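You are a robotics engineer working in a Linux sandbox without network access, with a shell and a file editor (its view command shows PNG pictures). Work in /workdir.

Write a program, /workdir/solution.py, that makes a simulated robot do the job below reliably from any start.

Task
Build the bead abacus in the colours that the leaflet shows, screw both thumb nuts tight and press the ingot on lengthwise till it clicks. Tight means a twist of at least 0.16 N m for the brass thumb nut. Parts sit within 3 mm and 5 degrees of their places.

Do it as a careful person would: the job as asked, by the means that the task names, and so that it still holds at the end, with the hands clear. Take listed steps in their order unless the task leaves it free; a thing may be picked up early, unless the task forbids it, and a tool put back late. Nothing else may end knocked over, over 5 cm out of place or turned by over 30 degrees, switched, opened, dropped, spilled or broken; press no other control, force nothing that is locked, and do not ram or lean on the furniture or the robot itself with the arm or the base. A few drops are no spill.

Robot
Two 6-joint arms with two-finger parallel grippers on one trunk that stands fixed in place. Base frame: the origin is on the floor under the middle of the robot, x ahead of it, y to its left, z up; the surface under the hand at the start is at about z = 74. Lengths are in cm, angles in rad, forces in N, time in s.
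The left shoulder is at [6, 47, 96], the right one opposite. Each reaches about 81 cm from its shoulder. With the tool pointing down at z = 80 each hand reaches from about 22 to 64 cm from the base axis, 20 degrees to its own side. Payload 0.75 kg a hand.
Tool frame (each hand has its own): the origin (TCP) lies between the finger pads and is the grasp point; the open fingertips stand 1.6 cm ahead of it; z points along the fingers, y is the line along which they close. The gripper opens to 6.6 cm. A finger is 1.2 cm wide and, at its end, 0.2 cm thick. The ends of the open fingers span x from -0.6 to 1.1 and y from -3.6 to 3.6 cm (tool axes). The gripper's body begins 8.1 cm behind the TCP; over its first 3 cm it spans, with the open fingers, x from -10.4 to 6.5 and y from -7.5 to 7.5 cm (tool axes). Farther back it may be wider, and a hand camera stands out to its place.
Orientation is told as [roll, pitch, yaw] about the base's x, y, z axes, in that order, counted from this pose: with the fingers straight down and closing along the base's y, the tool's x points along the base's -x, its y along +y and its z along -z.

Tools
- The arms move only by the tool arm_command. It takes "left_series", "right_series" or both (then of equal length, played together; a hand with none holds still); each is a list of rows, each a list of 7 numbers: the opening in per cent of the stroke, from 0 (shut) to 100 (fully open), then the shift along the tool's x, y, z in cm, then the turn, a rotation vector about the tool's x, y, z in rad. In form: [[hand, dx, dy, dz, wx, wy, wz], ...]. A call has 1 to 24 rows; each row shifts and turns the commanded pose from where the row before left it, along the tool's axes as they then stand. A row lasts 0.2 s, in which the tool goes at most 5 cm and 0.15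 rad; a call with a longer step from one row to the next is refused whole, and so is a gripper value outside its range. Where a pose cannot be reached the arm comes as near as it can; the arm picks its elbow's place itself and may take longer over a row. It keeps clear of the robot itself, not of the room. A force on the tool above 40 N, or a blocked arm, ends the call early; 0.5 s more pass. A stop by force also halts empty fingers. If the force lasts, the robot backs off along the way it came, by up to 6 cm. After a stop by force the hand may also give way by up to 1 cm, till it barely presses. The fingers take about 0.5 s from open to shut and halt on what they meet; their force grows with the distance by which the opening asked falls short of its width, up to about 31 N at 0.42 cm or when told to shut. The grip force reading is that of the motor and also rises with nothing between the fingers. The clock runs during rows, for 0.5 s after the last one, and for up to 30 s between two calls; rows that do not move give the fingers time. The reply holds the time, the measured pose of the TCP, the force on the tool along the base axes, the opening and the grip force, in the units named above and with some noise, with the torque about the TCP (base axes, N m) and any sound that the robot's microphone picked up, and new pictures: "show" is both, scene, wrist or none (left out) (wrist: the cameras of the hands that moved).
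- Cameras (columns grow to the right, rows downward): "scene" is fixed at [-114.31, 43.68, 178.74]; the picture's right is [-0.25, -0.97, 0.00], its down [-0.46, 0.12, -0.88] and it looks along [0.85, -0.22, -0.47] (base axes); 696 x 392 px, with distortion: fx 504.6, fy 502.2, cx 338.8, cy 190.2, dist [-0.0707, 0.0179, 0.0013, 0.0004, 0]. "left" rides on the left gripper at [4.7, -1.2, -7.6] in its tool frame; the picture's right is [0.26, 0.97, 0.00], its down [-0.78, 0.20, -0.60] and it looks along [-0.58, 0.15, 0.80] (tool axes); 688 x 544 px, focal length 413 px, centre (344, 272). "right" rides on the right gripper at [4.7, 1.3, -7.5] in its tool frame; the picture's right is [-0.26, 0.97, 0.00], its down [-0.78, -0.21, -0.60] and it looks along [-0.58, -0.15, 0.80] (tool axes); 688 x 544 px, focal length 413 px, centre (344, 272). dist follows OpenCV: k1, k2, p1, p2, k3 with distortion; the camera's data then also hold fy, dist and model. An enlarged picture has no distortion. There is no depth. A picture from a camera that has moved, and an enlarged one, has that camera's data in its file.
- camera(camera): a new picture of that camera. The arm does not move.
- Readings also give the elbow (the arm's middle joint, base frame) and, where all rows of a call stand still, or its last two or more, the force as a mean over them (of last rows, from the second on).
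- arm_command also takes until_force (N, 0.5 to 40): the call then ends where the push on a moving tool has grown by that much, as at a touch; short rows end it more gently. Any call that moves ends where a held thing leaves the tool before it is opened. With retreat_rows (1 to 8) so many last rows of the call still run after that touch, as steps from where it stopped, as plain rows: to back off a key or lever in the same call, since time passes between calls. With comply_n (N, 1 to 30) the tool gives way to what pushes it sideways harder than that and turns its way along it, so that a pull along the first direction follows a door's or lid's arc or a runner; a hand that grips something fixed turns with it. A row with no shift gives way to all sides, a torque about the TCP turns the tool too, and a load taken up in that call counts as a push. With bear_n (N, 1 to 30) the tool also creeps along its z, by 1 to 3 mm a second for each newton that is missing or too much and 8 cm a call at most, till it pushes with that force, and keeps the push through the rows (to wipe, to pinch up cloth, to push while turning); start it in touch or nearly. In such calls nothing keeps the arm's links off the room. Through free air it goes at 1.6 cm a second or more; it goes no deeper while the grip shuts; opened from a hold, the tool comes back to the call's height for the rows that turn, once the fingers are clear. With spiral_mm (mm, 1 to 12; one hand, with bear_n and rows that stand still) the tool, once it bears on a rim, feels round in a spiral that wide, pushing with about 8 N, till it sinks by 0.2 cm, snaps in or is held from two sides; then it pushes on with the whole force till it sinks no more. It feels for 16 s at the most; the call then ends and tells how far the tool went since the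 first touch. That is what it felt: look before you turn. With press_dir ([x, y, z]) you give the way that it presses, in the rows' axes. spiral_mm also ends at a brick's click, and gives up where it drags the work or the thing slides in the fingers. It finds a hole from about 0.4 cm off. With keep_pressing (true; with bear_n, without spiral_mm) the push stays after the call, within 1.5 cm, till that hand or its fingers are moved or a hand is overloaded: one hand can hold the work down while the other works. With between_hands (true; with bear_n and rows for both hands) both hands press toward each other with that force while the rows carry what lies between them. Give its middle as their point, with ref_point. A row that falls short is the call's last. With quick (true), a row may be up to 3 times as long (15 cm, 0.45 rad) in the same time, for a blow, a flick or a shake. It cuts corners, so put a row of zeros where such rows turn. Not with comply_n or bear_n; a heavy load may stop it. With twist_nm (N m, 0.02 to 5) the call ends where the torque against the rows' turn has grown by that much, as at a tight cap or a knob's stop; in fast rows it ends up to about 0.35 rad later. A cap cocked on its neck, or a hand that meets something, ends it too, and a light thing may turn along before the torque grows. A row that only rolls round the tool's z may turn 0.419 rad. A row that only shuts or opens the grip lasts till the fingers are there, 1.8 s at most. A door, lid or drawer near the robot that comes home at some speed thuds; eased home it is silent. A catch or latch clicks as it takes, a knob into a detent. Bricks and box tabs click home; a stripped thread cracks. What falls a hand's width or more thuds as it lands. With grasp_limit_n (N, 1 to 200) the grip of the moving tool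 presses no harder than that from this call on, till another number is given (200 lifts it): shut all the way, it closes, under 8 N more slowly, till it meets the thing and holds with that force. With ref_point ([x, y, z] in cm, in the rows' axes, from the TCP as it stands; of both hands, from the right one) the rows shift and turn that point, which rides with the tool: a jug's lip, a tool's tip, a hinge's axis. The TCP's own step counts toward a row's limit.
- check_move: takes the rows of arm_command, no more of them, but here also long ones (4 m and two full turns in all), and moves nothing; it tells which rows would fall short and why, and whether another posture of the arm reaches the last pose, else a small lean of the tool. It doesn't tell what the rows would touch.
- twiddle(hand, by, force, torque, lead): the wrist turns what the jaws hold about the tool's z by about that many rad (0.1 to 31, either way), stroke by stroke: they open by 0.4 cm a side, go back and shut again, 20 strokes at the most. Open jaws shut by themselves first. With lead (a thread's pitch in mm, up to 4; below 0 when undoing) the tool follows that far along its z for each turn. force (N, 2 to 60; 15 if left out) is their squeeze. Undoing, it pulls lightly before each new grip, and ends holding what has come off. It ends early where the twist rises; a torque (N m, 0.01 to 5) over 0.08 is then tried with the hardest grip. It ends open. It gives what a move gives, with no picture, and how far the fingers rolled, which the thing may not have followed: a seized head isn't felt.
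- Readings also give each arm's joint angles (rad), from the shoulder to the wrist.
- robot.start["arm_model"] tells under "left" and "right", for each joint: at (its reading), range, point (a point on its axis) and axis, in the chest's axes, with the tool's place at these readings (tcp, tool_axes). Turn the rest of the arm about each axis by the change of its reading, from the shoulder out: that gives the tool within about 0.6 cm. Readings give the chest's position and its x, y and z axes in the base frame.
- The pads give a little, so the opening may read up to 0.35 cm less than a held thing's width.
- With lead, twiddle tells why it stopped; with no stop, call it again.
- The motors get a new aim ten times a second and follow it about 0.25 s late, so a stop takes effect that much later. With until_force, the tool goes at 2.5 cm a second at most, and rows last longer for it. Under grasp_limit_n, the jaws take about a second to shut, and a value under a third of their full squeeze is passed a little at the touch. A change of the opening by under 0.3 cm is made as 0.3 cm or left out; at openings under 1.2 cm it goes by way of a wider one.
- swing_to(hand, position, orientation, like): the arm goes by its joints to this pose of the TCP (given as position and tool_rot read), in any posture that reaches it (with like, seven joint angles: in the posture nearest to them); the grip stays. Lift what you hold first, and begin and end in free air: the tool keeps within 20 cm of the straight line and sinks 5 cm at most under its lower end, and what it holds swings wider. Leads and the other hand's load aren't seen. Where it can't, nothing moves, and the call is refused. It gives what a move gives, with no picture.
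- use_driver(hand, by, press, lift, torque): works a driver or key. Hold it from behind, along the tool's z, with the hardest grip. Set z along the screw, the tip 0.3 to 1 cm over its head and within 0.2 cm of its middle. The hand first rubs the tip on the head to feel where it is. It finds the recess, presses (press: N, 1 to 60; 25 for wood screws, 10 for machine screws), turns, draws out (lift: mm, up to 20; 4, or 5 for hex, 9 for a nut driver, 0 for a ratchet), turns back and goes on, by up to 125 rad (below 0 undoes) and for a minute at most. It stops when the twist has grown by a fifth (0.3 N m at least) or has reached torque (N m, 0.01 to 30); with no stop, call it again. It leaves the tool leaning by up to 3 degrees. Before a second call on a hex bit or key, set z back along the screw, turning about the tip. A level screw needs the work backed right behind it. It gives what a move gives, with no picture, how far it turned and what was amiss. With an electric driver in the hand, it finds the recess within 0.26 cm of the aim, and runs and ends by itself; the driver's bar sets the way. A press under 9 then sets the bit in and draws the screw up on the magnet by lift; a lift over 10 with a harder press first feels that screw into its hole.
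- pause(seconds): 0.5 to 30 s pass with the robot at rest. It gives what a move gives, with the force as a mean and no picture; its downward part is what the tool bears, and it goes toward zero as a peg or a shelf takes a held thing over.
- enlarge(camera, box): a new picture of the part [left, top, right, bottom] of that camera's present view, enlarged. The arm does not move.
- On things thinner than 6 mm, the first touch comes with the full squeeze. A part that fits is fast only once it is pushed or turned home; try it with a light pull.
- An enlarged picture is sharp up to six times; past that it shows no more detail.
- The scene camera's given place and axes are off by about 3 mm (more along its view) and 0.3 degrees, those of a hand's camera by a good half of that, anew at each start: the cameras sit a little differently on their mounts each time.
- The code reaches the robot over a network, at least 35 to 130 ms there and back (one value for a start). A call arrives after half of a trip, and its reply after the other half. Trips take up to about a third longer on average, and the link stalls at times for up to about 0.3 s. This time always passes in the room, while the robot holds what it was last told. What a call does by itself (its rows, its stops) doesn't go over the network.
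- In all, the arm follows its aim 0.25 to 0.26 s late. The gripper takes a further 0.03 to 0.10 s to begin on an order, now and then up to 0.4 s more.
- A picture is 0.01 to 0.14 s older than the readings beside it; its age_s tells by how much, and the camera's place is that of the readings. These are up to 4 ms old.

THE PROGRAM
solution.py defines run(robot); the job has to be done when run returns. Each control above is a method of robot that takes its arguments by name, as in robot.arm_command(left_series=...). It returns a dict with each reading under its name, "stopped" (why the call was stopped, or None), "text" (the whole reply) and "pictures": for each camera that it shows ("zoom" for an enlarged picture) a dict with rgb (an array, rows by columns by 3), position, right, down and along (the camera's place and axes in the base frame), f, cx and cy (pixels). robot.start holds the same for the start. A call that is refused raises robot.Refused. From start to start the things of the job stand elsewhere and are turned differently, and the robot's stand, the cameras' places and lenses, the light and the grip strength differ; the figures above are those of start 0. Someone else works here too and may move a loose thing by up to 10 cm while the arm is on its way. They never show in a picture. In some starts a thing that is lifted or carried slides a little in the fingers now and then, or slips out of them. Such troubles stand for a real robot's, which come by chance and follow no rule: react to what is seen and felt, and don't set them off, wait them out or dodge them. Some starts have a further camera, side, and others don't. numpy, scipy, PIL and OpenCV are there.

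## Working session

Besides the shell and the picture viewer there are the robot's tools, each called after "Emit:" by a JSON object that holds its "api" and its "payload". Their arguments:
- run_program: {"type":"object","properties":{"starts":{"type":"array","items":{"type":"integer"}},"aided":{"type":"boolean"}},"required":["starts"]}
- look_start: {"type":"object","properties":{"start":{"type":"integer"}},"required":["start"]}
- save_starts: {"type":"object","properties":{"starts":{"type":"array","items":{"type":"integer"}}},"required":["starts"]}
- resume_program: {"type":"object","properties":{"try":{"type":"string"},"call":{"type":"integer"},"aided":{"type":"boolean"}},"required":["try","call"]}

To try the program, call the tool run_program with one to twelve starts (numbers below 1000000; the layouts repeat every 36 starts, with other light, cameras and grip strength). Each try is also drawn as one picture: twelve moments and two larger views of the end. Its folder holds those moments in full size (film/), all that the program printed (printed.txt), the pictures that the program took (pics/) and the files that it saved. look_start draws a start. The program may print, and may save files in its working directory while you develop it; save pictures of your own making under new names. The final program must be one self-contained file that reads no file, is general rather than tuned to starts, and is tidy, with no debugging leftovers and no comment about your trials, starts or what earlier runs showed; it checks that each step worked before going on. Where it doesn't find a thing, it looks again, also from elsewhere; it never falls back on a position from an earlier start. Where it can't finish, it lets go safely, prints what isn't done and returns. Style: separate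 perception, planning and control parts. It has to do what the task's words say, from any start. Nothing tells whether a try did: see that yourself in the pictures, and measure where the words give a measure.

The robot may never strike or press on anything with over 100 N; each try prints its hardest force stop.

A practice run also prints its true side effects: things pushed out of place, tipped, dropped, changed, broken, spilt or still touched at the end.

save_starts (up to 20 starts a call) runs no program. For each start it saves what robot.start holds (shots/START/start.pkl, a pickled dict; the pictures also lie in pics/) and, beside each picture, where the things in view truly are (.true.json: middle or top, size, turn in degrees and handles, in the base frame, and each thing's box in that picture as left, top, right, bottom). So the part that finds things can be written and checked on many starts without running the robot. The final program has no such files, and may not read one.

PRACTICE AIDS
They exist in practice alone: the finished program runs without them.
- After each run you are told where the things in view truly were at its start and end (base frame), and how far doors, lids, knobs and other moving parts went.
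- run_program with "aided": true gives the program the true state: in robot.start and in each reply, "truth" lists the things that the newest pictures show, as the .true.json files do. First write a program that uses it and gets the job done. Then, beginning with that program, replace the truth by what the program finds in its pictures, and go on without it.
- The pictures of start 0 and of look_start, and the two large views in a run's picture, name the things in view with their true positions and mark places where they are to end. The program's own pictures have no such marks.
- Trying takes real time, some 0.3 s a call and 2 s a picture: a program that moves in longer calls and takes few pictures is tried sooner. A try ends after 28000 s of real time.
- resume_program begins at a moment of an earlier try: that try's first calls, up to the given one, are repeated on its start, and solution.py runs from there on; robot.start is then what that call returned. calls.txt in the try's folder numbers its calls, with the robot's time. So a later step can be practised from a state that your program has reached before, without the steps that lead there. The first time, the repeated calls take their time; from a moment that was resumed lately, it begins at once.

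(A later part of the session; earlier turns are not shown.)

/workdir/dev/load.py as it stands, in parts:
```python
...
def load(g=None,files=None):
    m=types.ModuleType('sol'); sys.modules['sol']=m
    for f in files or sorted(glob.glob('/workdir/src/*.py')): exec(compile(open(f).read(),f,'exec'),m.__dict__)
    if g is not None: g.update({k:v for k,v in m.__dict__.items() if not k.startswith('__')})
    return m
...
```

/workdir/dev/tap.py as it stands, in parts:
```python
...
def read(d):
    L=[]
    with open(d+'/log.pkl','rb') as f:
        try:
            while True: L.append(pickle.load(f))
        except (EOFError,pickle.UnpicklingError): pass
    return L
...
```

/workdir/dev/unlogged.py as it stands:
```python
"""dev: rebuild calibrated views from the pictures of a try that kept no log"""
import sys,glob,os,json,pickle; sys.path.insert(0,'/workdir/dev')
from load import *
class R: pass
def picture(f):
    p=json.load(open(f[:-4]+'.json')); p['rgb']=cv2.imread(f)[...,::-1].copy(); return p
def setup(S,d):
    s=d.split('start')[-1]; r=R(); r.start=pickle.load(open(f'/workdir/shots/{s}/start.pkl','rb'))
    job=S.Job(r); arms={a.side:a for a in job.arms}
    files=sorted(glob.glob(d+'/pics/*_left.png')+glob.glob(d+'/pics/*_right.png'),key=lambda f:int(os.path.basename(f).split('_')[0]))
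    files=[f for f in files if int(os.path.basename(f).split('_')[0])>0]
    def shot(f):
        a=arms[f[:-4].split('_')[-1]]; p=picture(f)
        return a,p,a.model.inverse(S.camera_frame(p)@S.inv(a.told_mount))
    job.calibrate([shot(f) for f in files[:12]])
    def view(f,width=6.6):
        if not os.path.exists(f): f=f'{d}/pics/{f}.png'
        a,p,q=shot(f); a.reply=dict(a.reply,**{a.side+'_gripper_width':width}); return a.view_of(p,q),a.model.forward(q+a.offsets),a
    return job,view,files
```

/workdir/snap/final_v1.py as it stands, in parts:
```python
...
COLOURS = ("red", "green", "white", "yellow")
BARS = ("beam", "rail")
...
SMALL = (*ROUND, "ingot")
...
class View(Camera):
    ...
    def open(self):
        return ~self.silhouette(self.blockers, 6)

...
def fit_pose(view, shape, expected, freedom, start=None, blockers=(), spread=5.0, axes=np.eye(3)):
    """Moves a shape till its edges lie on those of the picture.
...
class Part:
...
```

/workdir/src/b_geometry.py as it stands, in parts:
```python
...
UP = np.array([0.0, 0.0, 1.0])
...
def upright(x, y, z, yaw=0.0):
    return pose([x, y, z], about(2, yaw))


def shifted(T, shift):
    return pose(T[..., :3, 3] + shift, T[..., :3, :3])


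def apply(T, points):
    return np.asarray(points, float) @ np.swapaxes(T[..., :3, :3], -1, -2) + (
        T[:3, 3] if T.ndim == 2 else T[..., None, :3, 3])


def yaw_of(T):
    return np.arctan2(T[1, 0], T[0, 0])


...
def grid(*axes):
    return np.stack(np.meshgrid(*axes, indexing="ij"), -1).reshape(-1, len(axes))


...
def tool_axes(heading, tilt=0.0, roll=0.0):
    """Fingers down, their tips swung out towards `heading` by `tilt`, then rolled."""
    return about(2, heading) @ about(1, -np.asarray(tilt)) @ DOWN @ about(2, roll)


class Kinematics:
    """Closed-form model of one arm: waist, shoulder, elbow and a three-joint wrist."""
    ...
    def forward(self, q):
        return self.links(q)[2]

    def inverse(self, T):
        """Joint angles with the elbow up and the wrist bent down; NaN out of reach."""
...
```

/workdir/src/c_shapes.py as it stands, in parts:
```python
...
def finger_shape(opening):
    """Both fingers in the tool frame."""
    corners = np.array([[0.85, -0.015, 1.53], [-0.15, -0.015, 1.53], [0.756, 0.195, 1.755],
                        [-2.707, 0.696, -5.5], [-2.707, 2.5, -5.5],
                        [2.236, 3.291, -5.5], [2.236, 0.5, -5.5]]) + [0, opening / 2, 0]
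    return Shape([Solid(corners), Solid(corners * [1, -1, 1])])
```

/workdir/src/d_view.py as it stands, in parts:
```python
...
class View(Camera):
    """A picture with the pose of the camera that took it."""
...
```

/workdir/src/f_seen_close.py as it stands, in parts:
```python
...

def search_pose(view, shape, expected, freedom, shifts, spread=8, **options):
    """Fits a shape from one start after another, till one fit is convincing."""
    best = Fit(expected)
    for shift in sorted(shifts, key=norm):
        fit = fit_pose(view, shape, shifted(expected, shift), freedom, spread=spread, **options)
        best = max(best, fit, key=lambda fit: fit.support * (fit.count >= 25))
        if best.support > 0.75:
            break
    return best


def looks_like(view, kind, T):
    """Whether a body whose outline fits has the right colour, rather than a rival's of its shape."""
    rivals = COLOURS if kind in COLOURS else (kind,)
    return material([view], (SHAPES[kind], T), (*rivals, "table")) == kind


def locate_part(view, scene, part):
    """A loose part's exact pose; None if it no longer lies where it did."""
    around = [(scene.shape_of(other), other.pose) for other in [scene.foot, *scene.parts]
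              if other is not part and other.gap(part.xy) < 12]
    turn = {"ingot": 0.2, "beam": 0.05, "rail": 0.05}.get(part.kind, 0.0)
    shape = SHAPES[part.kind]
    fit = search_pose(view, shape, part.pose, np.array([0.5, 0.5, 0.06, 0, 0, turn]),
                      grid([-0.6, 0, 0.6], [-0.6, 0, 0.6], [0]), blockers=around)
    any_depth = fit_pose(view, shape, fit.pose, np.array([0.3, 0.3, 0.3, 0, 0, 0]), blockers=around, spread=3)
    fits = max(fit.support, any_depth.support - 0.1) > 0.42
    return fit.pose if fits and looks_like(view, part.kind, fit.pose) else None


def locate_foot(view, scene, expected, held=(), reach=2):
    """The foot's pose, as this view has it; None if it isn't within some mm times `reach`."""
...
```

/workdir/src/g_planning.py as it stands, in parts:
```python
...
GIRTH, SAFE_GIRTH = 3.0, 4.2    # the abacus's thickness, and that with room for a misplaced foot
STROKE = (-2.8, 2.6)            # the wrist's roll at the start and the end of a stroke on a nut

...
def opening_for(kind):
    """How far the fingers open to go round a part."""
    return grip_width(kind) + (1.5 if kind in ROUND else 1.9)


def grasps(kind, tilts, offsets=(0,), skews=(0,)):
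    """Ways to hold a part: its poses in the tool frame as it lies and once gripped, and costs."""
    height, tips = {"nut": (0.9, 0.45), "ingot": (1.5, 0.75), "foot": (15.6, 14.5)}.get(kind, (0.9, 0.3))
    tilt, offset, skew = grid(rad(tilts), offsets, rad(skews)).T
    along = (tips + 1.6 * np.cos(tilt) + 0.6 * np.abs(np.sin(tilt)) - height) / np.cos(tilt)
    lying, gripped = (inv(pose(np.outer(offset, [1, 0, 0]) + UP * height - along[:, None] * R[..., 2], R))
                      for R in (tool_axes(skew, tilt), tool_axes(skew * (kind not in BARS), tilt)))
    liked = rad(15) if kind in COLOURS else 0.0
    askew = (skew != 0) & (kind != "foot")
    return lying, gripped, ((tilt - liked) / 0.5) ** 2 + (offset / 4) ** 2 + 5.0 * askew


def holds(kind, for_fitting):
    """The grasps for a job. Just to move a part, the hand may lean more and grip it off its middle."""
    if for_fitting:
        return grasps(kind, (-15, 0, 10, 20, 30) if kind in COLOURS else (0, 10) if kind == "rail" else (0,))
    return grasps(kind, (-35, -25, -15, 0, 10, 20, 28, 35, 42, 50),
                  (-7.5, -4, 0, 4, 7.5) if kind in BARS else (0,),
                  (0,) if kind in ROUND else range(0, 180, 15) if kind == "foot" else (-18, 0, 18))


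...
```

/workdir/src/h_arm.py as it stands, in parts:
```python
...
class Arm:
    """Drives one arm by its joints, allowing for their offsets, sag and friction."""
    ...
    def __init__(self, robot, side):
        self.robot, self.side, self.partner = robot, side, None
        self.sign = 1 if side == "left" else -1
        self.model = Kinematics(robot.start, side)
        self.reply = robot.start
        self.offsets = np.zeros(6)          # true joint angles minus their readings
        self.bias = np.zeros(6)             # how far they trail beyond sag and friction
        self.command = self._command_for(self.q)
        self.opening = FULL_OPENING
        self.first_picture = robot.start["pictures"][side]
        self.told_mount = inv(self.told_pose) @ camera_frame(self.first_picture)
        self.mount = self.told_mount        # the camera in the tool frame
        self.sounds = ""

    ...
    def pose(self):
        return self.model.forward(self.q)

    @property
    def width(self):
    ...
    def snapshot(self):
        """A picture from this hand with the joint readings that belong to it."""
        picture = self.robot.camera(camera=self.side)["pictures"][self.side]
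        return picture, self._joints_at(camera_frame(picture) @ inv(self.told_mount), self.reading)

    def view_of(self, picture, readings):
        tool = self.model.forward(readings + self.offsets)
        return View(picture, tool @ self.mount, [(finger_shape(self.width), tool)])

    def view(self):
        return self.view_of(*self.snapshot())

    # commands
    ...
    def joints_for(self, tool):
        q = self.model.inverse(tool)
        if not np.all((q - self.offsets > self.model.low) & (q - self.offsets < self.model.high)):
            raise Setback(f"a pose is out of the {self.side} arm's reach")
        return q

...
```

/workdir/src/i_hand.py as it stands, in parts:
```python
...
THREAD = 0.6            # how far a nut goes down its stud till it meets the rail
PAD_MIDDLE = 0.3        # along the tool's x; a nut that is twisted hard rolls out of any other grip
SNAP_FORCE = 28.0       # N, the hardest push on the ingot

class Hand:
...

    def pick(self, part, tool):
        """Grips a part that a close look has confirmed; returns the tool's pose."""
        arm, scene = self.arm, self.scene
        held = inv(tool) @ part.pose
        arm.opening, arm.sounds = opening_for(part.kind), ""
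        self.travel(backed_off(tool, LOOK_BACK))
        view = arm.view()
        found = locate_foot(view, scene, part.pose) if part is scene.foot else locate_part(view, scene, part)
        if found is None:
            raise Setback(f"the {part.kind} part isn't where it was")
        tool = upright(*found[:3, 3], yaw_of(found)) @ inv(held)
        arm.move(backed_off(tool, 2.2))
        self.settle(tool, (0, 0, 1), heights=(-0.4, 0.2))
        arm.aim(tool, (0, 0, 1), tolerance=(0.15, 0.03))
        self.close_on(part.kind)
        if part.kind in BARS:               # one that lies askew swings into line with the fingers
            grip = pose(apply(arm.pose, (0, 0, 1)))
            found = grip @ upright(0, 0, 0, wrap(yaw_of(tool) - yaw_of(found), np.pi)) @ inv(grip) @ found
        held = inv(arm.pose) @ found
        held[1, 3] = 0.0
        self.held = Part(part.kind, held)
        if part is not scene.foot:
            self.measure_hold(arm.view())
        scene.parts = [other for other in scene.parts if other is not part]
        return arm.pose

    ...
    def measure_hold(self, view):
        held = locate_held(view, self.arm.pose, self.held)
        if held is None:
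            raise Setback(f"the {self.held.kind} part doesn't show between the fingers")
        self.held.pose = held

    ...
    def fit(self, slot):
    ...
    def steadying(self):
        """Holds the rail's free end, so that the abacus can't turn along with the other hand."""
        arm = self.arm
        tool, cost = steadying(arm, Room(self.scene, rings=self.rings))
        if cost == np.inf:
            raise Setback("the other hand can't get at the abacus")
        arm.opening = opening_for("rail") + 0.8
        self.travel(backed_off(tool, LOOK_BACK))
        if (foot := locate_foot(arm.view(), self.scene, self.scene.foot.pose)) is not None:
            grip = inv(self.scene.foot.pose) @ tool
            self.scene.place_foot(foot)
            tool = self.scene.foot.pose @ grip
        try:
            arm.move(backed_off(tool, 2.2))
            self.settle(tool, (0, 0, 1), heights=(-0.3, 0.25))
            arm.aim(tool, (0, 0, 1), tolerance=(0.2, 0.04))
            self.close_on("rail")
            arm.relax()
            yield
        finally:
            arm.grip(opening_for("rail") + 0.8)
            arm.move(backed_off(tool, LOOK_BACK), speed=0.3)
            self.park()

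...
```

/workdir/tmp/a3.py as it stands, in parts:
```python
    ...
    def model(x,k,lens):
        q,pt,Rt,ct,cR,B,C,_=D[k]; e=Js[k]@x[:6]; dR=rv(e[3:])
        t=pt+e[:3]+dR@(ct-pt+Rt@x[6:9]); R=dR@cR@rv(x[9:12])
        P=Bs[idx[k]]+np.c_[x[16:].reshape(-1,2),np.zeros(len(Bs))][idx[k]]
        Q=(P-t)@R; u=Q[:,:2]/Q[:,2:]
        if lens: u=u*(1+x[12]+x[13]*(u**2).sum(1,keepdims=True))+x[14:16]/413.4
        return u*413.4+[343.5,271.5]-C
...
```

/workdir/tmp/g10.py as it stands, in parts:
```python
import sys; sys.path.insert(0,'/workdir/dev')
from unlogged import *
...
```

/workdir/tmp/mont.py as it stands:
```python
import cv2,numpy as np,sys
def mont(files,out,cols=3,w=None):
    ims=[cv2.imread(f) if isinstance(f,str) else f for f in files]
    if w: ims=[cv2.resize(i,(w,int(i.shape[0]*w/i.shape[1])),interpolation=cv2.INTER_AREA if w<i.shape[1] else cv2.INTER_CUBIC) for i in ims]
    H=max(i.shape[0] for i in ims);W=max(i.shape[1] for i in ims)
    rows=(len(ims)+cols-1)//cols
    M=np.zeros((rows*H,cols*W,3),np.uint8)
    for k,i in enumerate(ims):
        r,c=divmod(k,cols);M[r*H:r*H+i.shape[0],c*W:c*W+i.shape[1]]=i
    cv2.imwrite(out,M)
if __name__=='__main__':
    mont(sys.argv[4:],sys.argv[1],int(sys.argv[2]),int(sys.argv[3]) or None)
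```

```bash
cd /workdir; cat dev/ed.py; cat > tmp/h1.py <<'EOF'
import sys; sys.path.insert(0,'/workdir/dev')
def sub(f,a,b):
    s=open('src/'+f).read(); assert s.count(a)==1,(f,a,s.count(a)); open('src/'+f,'w').write(s.replace(a,b))
sub('f_seen_close.py','''def locate_part(view, scene, part):
    """A loose part's exact pose; None if it no longer lies where it did."""
    around =''','''def fit_loose(view, scene, part):
    """Two fits of a loose part: at the height where it lay, and at that which its size tells."""
    around =''')
sub('f_seen_close.py','''    fit = search_pose(view, shape, part.pose, np.array([0.5, 0.5, 0.06, 0, 0, turn]),
                      grid([-0.6, 0, 0.6], [-0.6, 0, 0.6], [0]), blockers=around)
    any_depth = fit_pose(view, shape, fit.pose, np.array([0.3, 0.3, 0.3, 0, 0, 0]), blockers=around, spread=3)
    fits = max(fit.support, any_depth.support - 0.1) > 0.42
    return fit.pose if fits and looks_like(view, part.kind, fit.pose) else None
''','''    level = search_pose(view, shape, part.pose, np.array([0.5, 0.5, 0.06, 0, 0, turn]),
                        grid([-0.6, 0, 0.6], [-0.6, 0, 0.6], [0]), blockers=around)
    sight = Part(part.kind, level.pose).middle - view.eye
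    sized = search_pose(view, shape, level.pose, np.array([0.4, 0.4, 0.4, 0, 0, turn]),
                        np.outer([-0.7, -0.35, 0, 0.35, 0.7], sight / sight[2]), spread=3, enough=0.9,
                        blockers=around)
    return level, sized


def excess_height(view, scene, part):
    """How much too high a part seems to lie; None if that is unsure, as with a nut's gleaming rim."""
    sized = fit_loose(view, scene, part)[1]
    sure = part.kind != "nut" and sized.support > 0.8 and looks_like(view, part.kind, sized.pose)
    return sized.pose[2, 3] - part.pose[2, 3] if sure else None


def locate_part(view, scene, part):
    """A loose part's exact pose; None if it no longer lies where it did."""
    level, sized = fit_loose(view, scene, part)
    fits = max(level.support, sized.support - 0.1) > 0.42
    return level.pose if fits and looks_like(view, part.kind, level.pose) else None
''')
sub('f_seen_close.py','shifts, spread=8, **options):','shifts, spread=8, enough=0.75, **options):')
sub('f_seen_close.py','if best.support > 0.75:','if best.support > enough:')
sub('h_arm.py','''        self.bias = np.zeros(6) ''','''        self.lift, self.levellings = 0.0, 0  # how much higher than these tell the hand is in close work
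        self.bias = np.zeros(6) ''')
sub('h_arm.py','''        return self.model.forward(self.q)

''','''        return shifted(self.model.forward(self.q), self.lift * UP)

''')
sub('h_arm.py','''    def view_of(self, picture, readings):
        tool = self.model.forward(readings + self.offsets)
''','''    def view_of(self, picture, readings, lift=0.0):
        tool = shifted(self.model.forward(readings + self.offsets), lift * UP)
''')
sub('h_arm.py','''        return self.view_of(*self.snapshot())
''','''        return self.view_of(*self.snapshot(), self.lift)

    def level(self, excess):
        """Corrects the hand's height after a look in which things seemed by `excess` too high."""
        self.levellings += 1
        self.lift -= excess / min(self.levellings + 0.4, 5.0)
''')
sub('h_arm.py','''        q = self.model.inverse(tool)
        if not np.all''','''        q = self.model.inverse(shifted(tool, -self.lift * UP))
        if not np.all''')
sub('i_hand.py','''    def pick(self, part, tool):
''','''    def look_at(self, part):
        """A part's exact pose, or None. The look also shows how high the hand truly is."""
        arm, scene = self.arm, self.scene
        if part is scene.foot:
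            return locate_foot(arm.view(), scene, part.pose)
        shot = arm.snapshot()
        if (excess := excess_height(arm.view_of(*shot, arm.lift), scene, part)) is not None:
            arm.level(excess)
        return locate_part(arm.view_of(*shot, arm.lift), scene, part)

    def pick(self, part, tool):
''')
sub('i_hand.py','''        view = arm.view()
        found = locate_foot(view, scene, part.pose) if part is scene.foot else locate_part(view, scene, part)
        if found is None:''','''        if (found := self.look_at(part)) is None:''')
sub('i_hand.py','heights=(-0.4, 0.2))','heights=(-0.4, 0.15))')
sub('i_hand.py','''        if part is not scene.foot:
            self.measure_hold(arm.view())
        scene.parts''','''        if part is not scene.foot:
            with suppress(Setback):         # the grip's width has confirmed it already
                self.measure_hold(arm.view())
        scene.parts''')
sub('i_hand.py','''        if (foot := locate_foot(arm.view(), self.scene, self.scene.foot.pose)) is not None:''','''        if (foot := self.look_at(self.scene.foot)) is not None:''')
sub('i_hand.py','''PAD_MIDDLE = 0.3        # along the tool's x; a nut that is twisted hard rolls out of any other grip
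''','')
sub('g_planning.py','''STROKE = (-2.8''','''PAD_MIDDLE = 0.3                # along the tool's x; round things are held most surely there
STROKE = (-2.8''')
sub('g_planning.py','''def grasps(kind, tilts, offsets=(0,), skews=(0,)):
    """Ways to hold a part: its poses in the tool frame as it lies and once gripped, and costs."""
''','''def grasps(kind, tilts, offsets=(0,), skews=(0,), across=0.0):
    """Ways to hold a part: its poses in the tool frame as it lies and once gripped, and costs.

    The grip is `offsets` along the part from its middle, and `across` the pads from the tool's axis.
    """
''')
sub('g_planning.py','''    along = (tips + 1.6 * np.cos(tilt) + 0.6 * np.abs(np.sin(tilt)) - height) / np.cos(tilt)
    lying, gripped = (inv(pose(np.outer(offset, [1, 0, 0]) + UP * height - along[:, None] * R[..., 2], R))
                      for R in (tool_axes(skew, tilt), tool_axes(skew * (kind not in BARS), tilt)))
''','''    along = 1.6 + (tips - height + 0.6 * np.abs(np.sin(tilt)) - across * np.sin(tilt)) / np.cos(tilt)
    on_pads = pose(np.outer(along, [0, 0, 1]) + [across, 0, 0])
    lying, gripped = (on_pads @ inv(pose(np.outer(offset, [1, 0, 0]) + UP * height, tool_axes(yaw, tilt)))
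                      for yaw in (skew, skew * (kind not in BARS)))
''')
sub('g_planning.py','''    if for_fitting:
        return grasps(kind, (-15, 0, 10, 20, 30) if kind in COLOURS else (0, 10) if kind == "rail" else (0,))
''','''    if for_fitting and kind in COLOURS:
        return grasps(kind, (-15, 0, 10, 20, 30), across=PAD_MIDDLE)
    if for_fitting:
        return grasps(kind, (0, 10) if kind == "rail" else (0,))
''')
sub('g_planning.py','''else (-18, 0, 18))
''','''else (-18, 0, 18),
                  across=PAD_MIDDLE * (kind in SMALL))
''')
EOF
python3 tmp/h1.py && sed -n 1,55p src/b_geometry.py && python3 - <<'EOF'
import sys; sys.path.insert(0,'/workdir/dev')
from load import *
O=load(files=['/workdir/snap/final_v1.py']); N=load()
for k in ('red','nut','ingot','beam','rail','foot'):
    for f in (True,False):
        a,b=O.holds(k,f),N.holds(k,f)
        d=O.inv(b[0])[:,:3,3]-O.inv(a[0])[:,:3,3]
        print(k,f,np.abs(a[0][:,:3,:3]-b[0][:,:3,:3]).max(),np.abs(a[1]-b[1]).max().round(3),np.abs(a[2]-b[2]).max(),'tool shift',np.abs(d).max(0))
print(N.holds('red',True)[0][:,:3,3])
EOF
```

```text
def sub(f,a,b):
    f='/workdir/'+f; s=open(f).read(); assert s.count(a)==1,(f,a,s.count(a)); open(f,'w').write(s.replace(a,b))
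def cut(f,a,b,new):
    """replaces from the text a up to (not including) the text b; b=None: to the end"""
    f='/workdir/'+f; s=open(f).read(); assert s.count(a)==1,(f,a,s.count(a)); i=s.index(a); j=s.index(b,i) if b else len(s); open(f,'w').write(s[:i]+new+s[j:])
# ---------------------------------------------------------------- geometry

DOWN = np.diag([-1.0, 1.0, -1.0])       # tool axes with the fingers straight down
UP = np.array([0.0, 0.0, 1.0])


def rotation(vector):
    return cv2.Rodrigues(np.asarray(vector, float))[0]


def rotation_vector(matrix):
    return Rotation.from_matrix(matrix).as_rotvec()


def about(axis, angle):
    """Rotations about the x, y or z axis (0, 1, 2); takes an array of angles too."""
    angle = np.asarray(angle, float)
    i, j = (axis + 1) % 3, (axis + 2) % 3
    R = np.zeros(angle.shape + (3, 3))
    R[..., axis, axis] = 1
    R[..., i, i] = R[..., j, j] = np.cos(angle)
    R[..., j, i] = np.sin(angle)
    R[..., i, j] = -np.sin(angle)
    return R


def pose(position=(0, 0, 0), R=np.eye(3)):
    position, R = np.asarray(position, float), np.asarray(R, float)
    T = np.zeros(np.broadcast_shapes(position.shape[:-1], R.shape[:-2]) + (4, 4))
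    T[..., :3, :3], T[..., :3, 3], T[..., 3, 3] = R, position, 1
    return T


def upright(x, y, z, yaw=0.0):
    return pose([x, y, z], about(2, yaw))


def shifted(T, shift):
    return pose(T[..., :3, 3] + shift, T[..., :3, :3])


def apply(T, points):
    return np.asarray(points, float) @ np.swapaxes(T[..., :3, :3], -1, -2) + (
        T[:3, 3] if T.ndim == 2 else T[..., None, :3, 3])


def yaw_of(T):
    return np.arctan2(T[1, 0], T[0, 0])


def lean_of(T):
    """Angle between a frame's z axis and the vertical, whichever way up."""
    return np.arccos(min(abs(T[2, 2]), 1.0))


red True 0.0 0.3 0.0 tool shift [0.35 0.   0.  ]
red False 0.0 0.358 0.0 tool shift [0.47 0.   0.  ]
nut True 0.0 0.0 0.0 tool shift [0. 0. 0.]
nut False 0.0 0.358 0.0 tool shift [0.47 0.   0.  ]
ingot True 0.0 0.0 0.0 tool shift [0. 0. 0.]
ingot False 0.0 0.358 0.0 tool shift [0.47 0.14 0.  ]
beam True 0.0 0.0 0.0 tool shift [0. 0. 0.]
beam False 0.0 0.0 0.0 tool shift [0. 0. 0.]
rail True 0.0 0.0 0.0 tool shift [0. 0. 0.]
rail False 0.0 0.0 0.0 tool shift [0. 0. 0.]
foot True 0.0 0.0 0.0 tool shift [0. 0. 0.]
foot False 0.0 0.0 0.0 tool shift [0. 0. 0.]
[[0.07 0.   2.09]
 [0.3  0.   1.9 ]
 [0.46 0.   1.93]
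 [0.61 0.   1.92]
 [0.75 0.   1.86]]
```

```bash
cd /workdir; cat > tmp/h2.py <<'EOF'
import os; os.environ['OMP_NUM_THREADS']=os.environ['OPENBLAS_NUM_THREADS']='1'
import sys,re,glob,time; sys.path.insert(0,'/workdir/dev')
from load import *; from tap import *
import unlogged
S=load()
D=pickle.load(open('tmp/picks2.pkl','rb'))
class Sc:
    parts=[]; foot=S.Part('foot',S.upright(0,200,74))
def one(d):
    st=read(d['run'])[0][2]; out=[]
    for side in('left','right'):
        m=S.Kinematics(st,side); A=d['arms'][side]; a=S.Arm.__new__(S.Arm); a.lift=0; a.levellings=0; seq=[]; sup=[]; t0=time.time()
        for r in d['picks']:
            if r['side']!=side: continue
            k=r['kind']; pic=dict(r['pic'],rgb=cv2.imread(r['file'])[...,::-1].copy())
            def V():
                tool=S.shifted(m.forward(r['q']+A['offsets']),a.lift*S.UP); return S.View(pic,tool@A['mount'],[(S.finger_shape(S.opening_for(k)),tool)])
            yaw=S.yaw_of(m.forward(r['q']+A['offsets']))
            p=S.Part(k,S.upright(*(r['xy']+np.random.randn(2)*.2),74,yaw))
            e=S.excess_height(V(),Sc,p)
            if e is not None: a.level(e)
            ok=S.locate_part(V(),Sc,p) is not None
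            seq.append('%s%.2f%s%s'%(k[0],a.lift,'' if e is not None else '~','' if ok else '!'))
        out.append('%s %s %.1fs %s'%(d['run'][5:],side,(time.time()-t0)/len(seq),' '.join(seq)))
    return out
if __name__=='__main__':
    from multiprocessing import Pool
    with Pool(2) as p: print('\n'.join(sum(p.map(one,D[6:]),[])))
    job,view,files=unlogged.setup(S,'runs/027_start7004')
    for n in ['460_left','480_left','522_left','564_left','607_left']:
        v,tool,a=view(n,4.2); P=S.apply(tool,[0.3,0,7.3]); p=S.Part('red',S.upright(P[0],P[1],74)); print(n,S.excess_height(v,Sc,p),[round(f.support,2) for f in S.fit_loose(v,Sc,p)])
EOF
time python3 tmp/h2.py
```

```text
024_start123 left 0.1s r0.08 g0.03 r0.04 w0.00 r0.05 w0.01 g-0.03 g-0.05 g-0.06 b-0.04 y-0.02 y-0.03 n-0.03~ i-0.04 i-0.05
024_start123 right 0.1s w0.10 n0.10~ w0.09 w0.08 r0.15 r0.17 y0.15 r0.17 r0.18 n0.18~
024_start125 left 0.1s r0.32 w0.24 r0.26 g0.21 w0.18 g0.17 r0.19 r0.21 b0.21 b0.21 y0.21 y0.20 y0.19 n0.19~ i0.19
024_start125 right 0.1s g-0.03 g-0.08 r0.01 r0.04 w0.01 g-0.01 r-0.01 n-0.01~ n-0.01~
024_start127 left 0.1s w-0.07 r0.10 y0.09 g0.06 r0.09 r0.14 w0.10 r0.10 g0.08 g0.08 g0.07 b0.06 y0.09 y0.12 n0.12~
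024_start127 right 0.1s w-0.03 n-0.03~ n-0.03~ w-0.05 g-0.04 w-0.05 r0.01 r0.04 y0.03 r0.03 n0.03~ i0.01
024_start128 left 0.1s w0.25 g0.25 r0.30 g0.30 w0.27 g0.24 r0.27 r0.34 b0.34 y0.35 y0.37 n0.37~
024_start128 right 0.1s i-0.00 r0.08 r0.14 g0.08 w0.04 w0.02 g0.03 y0.03 r0.04 n0.04~ i0.04
024_start129 left 0.1s y-0.09 n-0.09~ g-0.16 i-0.15 r-0.09 g-0.11 r-0.07 w-0.09 r-0.07 g-0.09 g-0.11 b-0.11 y-0.10
024_start129 right 0.1s r0.23 w0.12 g0.10 w0.05 r0.08 r0.12 y0.11 y0.10 r0.08 n0.08~
024_start130 left 0.1s g0.02 i0.01 g0.02 r0.10 r0.10 w0.08 r0.09 g0.07 b0.09 y0.10 y0.11 r0.13 n0.13~ i0.09
024_start130 right 0.1s g0.11 r0.23 w0.14 g0.13 w0.07 g0.07 r0.09 r0.11 y0.10 n0.10~
025_start128 left 0.1s w0.24 g0.26 n0.26~ g0.27 r0.30 r0.33 w0.30 r0.36 g0.33 b0.34 y0.35 y0.36 n0.36~
025_start128 right 0.1s i0.06 w0.03 g-0.01 g0.01 w0.01 r0.07 r0.12 y0.11 r0.11 n0.11~ i0.11
025_start129 left 0.1s y-0.02 n-0.02~ g-0.08 i-0.09 r-0.04 g-0.05 g-0.06 r-0.05 g-0.07 b-0.07 y-0.07 n-0.07~ i-0.08
025_start129 right 0.1s r0.24 y0.16 r0.18 w0.13 r0.14 w0.10 g0.07 w0.07 r0.11 y0.10 y0.10 r0.08 n0.08~
025_start132 left 0.1s r0.10 g-0.04 r-0.01 w-0.04 g-0.05 g-0.06 r-0.02 r0.04 g0.01 b-0.00 y-0.02 y-0.03 n-0.03~
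025_start132 right 0.1s n0.00~ r0.05 g-0.04 r-0.03 w-0.05 w-0.05 y-0.06 r-0.02 n-0.02~ i-0.06 i-0.07
025_start133 left 0.1s y0.00 g-0.05 r0.06 r0.08 g0.06 r0.08 r0.10 g0.06 b0.07 y0.06 y0.09 n0.09~
025_start133 right 0.1s w-0.12 g-0.15 n-0.15~ w-0.16 w-0.15 g-0.15 g-0.15 w-0.15 r-0.09 r-0.03 y-0.04 r-0.04 n-0.04~ n-0.04~ i-0.05
025_start134 left 0.1s r0.33 g0.21 r0.28 g0.24 r0.24 r0.27 r0.31 w0.25 g0.23 g0.19 r0.24 b0.23 b0.22 y0.20 n0.20~ i0.17
025_start134 right 0.1s w-0.01 n-0.01~ w-0.01 g-0.02 w-0.02 r0.04 y0.05 y0.05 r0.06 n0.06~
025_start135 left 0.1s i-0.04 r0.10 g0.08 r0.12 r0.14 b0.13 b0.13 y0.16 n0.16~ i0.11
025_start135 right 0.1s y0.21 n0.21~ g0.17 r0.22 r0.22 w0.24 w0.22 g0.20 w0.18 r0.24 g0.25 g0.24 y0.24 y0.23 r0.22 n0.22~
460_left -0.5982961670818554 [np.float64(0.49), np.float64(1.0)]
480_left -0.5290001468760437 [np.float64(0.57), np.float64(1.0)]
522_left -0.5780742562184713 [np.float64(0.61), np.float64(1.0)]
564_left -0.692614364242047 [np.float64(0.65), np.float64(0.99)]
607_left -0.7234830586692453 [np.float64(0.66), np.float64(0.9)]
real	0m17.604s
user	0m27.367s
sys	0m2.517s
```

```bash
cd /workdir && ls && ls src snap && python3 dev/build.py && python3 dev/lint.py; wc -l solution.py; diff snap/final_v1.py solution.py
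```

```text
dev
pics
runs
shots
snap
solution.py
src
start0
tmp
snap:
26_142835.py
26_151636.py
26_175706.py
26_185145.py
26_192540.py
26_201021.py
26_212342.py
final_v1.py

src:
a_head.py
b_geometry.py
c_shapes.py
d_view.py
e_finding.py
f_scene.py
f_seen_close.py
g_planning.py
h_arm.py
i_hand.py
j_job.py
final 2207 lines
unused def run
undefined set()
long lines []
2207 solution.py
792c792
< def search_pose(view, shape, expected, freedom, shifts, spread=8, **options):
---
> def search_pose(view, shape, expected, freedom, shifts, spread=8, enough=0.75, **options):
798c798
<         if best.support > 0.75:
---
>         if best.support > enough:
809,810c809,810
< def locate_part(view, scene, part):
<     """A loose part's exact pose; None if it no longer lies where it did."""
---
> def fit_loose(view, scene, part):
>     """Two fits of a loose part: at the height where it lay, and at that which its size tells."""
815,819c815,835
<     fit = search_pose(view, shape, part.pose, np.array([0.5, 0.5, 0.06, 0, 0, turn]),
<                       grid([-0.6, 0, 0.6], [-0.6, 0, 0.6], [0]), blockers=around)
<     any_depth = fit_pose(view, shape, fit.pose, np.array([0.3, 0.3, 0.3, 0, 0, 0]), blockers=around, spread=3)
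<     fits = max(fit.support, any_depth.support - 0.1) > 0.42
<     return fit.pose if fits and looks_like(view, part.kind, fit.pose) else None
---
>     level = search_pose(view, shape, part.pose, np.array([0.5, 0.5, 0.06, 0, 0, turn]),
>                         grid([-0.6, 0, 0.6], [-0.6, 0, 0.6], [0]), blockers=around)
>     sight = Part(part.kind, level.pose).middle - view.eye
>     sized = search_pose(view, shape, level.pose, np.array([0.4, 0.4, 0.4, 0, 0, turn]),
>                         np.outer([-0.7, -0.35, 0, 0.35, 0.7], sight / sight[2]), spread=3, enough=0.9,
>                         blockers=around)
>     return level, sized
> 
> 
> def excess_height(view, scene, part):
>     """How much too high a part seems to lie; None if that is unsure, as with a nut's gleaming rim."""
>     sized = fit_loose(view, scene, part)[1]
>     sure = part.kind != "nut" and sized.support > 0.8 and looks_like(view, part.kind, sized.pose)
>     return sized.pose[2, 3] - part.pose[2, 3] if sure else None
> 
> 
> def locate_part(view, scene, part):
>     """A loose part's exact pose; None if it no longer lies where it did."""
>     level, sized = fit_loose(view, scene, part)
>     fits = max(level.support, sized.support - 0.1) > 0.42
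>     return level.pose if fits and looks_like(view, part.kind, level.pose) else None
1023a1040
> PAD_MIDDLE = 0.3                # along the tool's x; round things are held most surely there
1047,1048c1064,1068
< def grasps(kind, tilts, offsets=(0,), skews=(0,)):
<     """Ways to hold a part: its poses in the tool frame as it lies and once gripped, and costs."""
---
> def grasps(kind, tilts, offsets=(0,), skews=(0,), across=0.0):
>     """Ways to hold a part: its poses in the tool frame as it lies and once gripped, and costs.
> 
>     The grip is `offsets` along the part from its middle, and `across` the pads from the tool's axis.
>     """
1051,1053c1071,1074
<     along = (tips + 1.6 * np.cos(tilt) + 0.6 * np.abs(np.sin(tilt)) - height) / np.cos(tilt)
<     lying, gripped = (inv(pose(np.outer(offset, [1, 0, 0]) + UP * height - along[:, None] * R[..., 2], R))
<                       for R in (tool_axes(skew, tilt), tool_axes(skew * (kind not in BARS), tilt)))
---
>     along = 1.6 + (tips - height + 0.6 * np.abs(np.sin(tilt)) - across * np.sin(tilt)) / np.cos(tilt)
>     on_pads = pose(np.outer(along, [0, 0, 1]) + [across, 0, 0])
>     lying, gripped = (on_pads @ inv(pose(np.outer(offset, [1, 0, 0]) + UP * height, tool_axes(yaw, tilt)))
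>                       for yaw in (skew, skew * (kind not in BARS)))
1060a1082,1083
>     if for_fitting and kind in COLOURS:
>         return grasps(kind, (-15, 0, 10, 20, 30), across=PAD_MIDDLE)
1062c1085
<         return grasps(kind, (-15, 0, 10, 20, 30) if kind in COLOURS else (0, 10) if kind == "rail" else (0,))
---
>         return grasps(kind, (0, 10) if kind == "rail" else (0,))
1065c1088,1089
<                   (0,) if kind in ROUND else range(0, 180, 15) if kind == "foot" else (-18, 0, 18))
---
>                   (0,) if kind in ROUND else range(0, 180, 15) if kind == "foot" else (-18, 0, 18),
>                   across=PAD_MIDDLE * (kind in SMALL))
1402a1427
>         self.lift, self.levellings = 0.0, 0  # how much higher than these tell the hand is in close work
1433c1458
<         return self.model.forward(self.q)
---
>         return shifted(self.model.forward(self.q), self.lift * UP)
1449,1450c1474,1475
<     def view_of(self, picture, readings):
<         tool = self.model.forward(readings + self.offsets)
---
>     def view_of(self, picture, readings, lift=0.0):
>         tool = shifted(self.model.forward(readings + self.offsets), lift * UP)
1454c1479,1484
<         return self.view_of(*self.snapshot())
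---
>         return self.view_of(*self.snapshot(), self.lift)
> 
>     def level(self, excess):
>         """Corrects the hand's height after a look in which things seemed by `excess` too high."""
>         self.levellings += 1
>         self.lift -= excess / min(self.levellings + 0.4, 5.0)
1525c1555
<         q = self.model.inverse(tool)
---
>         q = self.model.inverse(shifted(tool, -self.lift * UP))
1615d1644
< PAD_MIDDLE = 0.3        # along the tool's x; a nut that is twisted hard rolls out of any other grip
1696a1726,1735
>     def look_at(self, part):
>         """A part's exact pose, or None. The look also shows how high the hand truly is."""
>         arm, scene = self.arm, self.scene
>         if part is scene.foot:
>             return locate_foot(arm.view(), scene, part.pose)
>         shot = arm.snapshot()
>         if (excess := excess_height(arm.view_of(*shot, arm.lift), scene, part)) is not None:
>             arm.level(excess)
>         return locate_part(arm.view_of(*shot, arm.lift), scene, part)
> 
1703,1705c1742
<         view = arm.view()
<         found = locate_foot(view, scene, part.pose) if part is scene.foot else locate_part(view, scene, part)
<         if found is None:
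---
>         if (found := self.look_at(part)) is None:
1709c1746
<         self.settle(tool, (0, 0, 1), heights=(-0.4, 0.2))
---
>         self.settle(tool, (0, 0, 1), heights=(-0.4, 0.15))
1719c1756,1757
<             self.measure_hold(arm.view())
---
>             with suppress(Setback):         # the grip's width has confirmed it already
>                 self.measure_hold(arm.view())
1921c1959
<         if (foot := locate_foot(arm.view(), self.scene, self.scene.foot.pose)) is not None:
---
>         if (foot := self.look_at(self.scene.foot)) is not None:
```

```bash
cd /workdir && cp solution.py snap/final_v2_untested.py && python3 dev/build.py dev && cat solution.py && cat tmp/t3.py | head -60
```

```text
/workdir/snap/26_235525.py
import os
os.environ['OMP_NUM_THREADS']=os.environ['OPENBLAS_NUM_THREADS']='1'
import sys; sys.path.insert(0,'/workdir/dev')
from load import load
from tap import Tap
import tracer,traceback
def run(robot):
    S=load(files=['/workdir/snap/26_235525.py']); tap=Tap(robot); out=open('trace.txt','w'); tracer.install(S,tap,out)
    init=S.Job.__init__
    def skipping(j,r): init(j,r); j.steps_done=0
    S.Job.__init__=skipping
    if '': exec(open('/workdir/'+'').read(),dict(S=S,tap=tap,out=out))
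    try: S.run(tap)
    except BaseException: traceback.print_exc(file=out); out.flush(); print('CRASH')
"""trace lines of the nut tasks with the true foot pose beside them"""
import sys,re; sys.path.insert(0,'/workdir/dev')
from tap import *
d=sys.argv[1]; pat=sys.argv[2]; a=int(sys.argv[3]) if len(sys.argv)>3 else 0; b=int(sys.argv[4]) if len(sys.argv)>4 else 10**9
L=read('runs/'+d); last=''
for l in open('runs/'+d+'/trace.txt'):
    if not l[:4].strip().isdigit(): print(l.rstrip()); continue
    n=int(l.split()[0])
    if a<=n<=b and re.search(pat,l):
        r=L[n-1][2]; T=r.get('truth',[]) if isinstance(r,dict) else []
        f=[t for t in T if 'foot' in t['name']]; u=[t for t in T if 'nut' in t['name'] and t['centre'][2]>85]
        s=' '.join('F%s y%.0f t%d'%(t['centre'][:2],t['yaw'],t['tilt']) for t in f)+''.join(' N%.1f/%.0f'%(t['centre'][2],(f[0]['yaw']-t['yaw'])%360) for t in u if f)
        l=re.sub(r'STOP.*','STOP',l.rstrip()); l=re.sub(r' +',' ',l[:4]+l[11:])
        print(l[:100],'|',s if s!=last else ''); last=s
```

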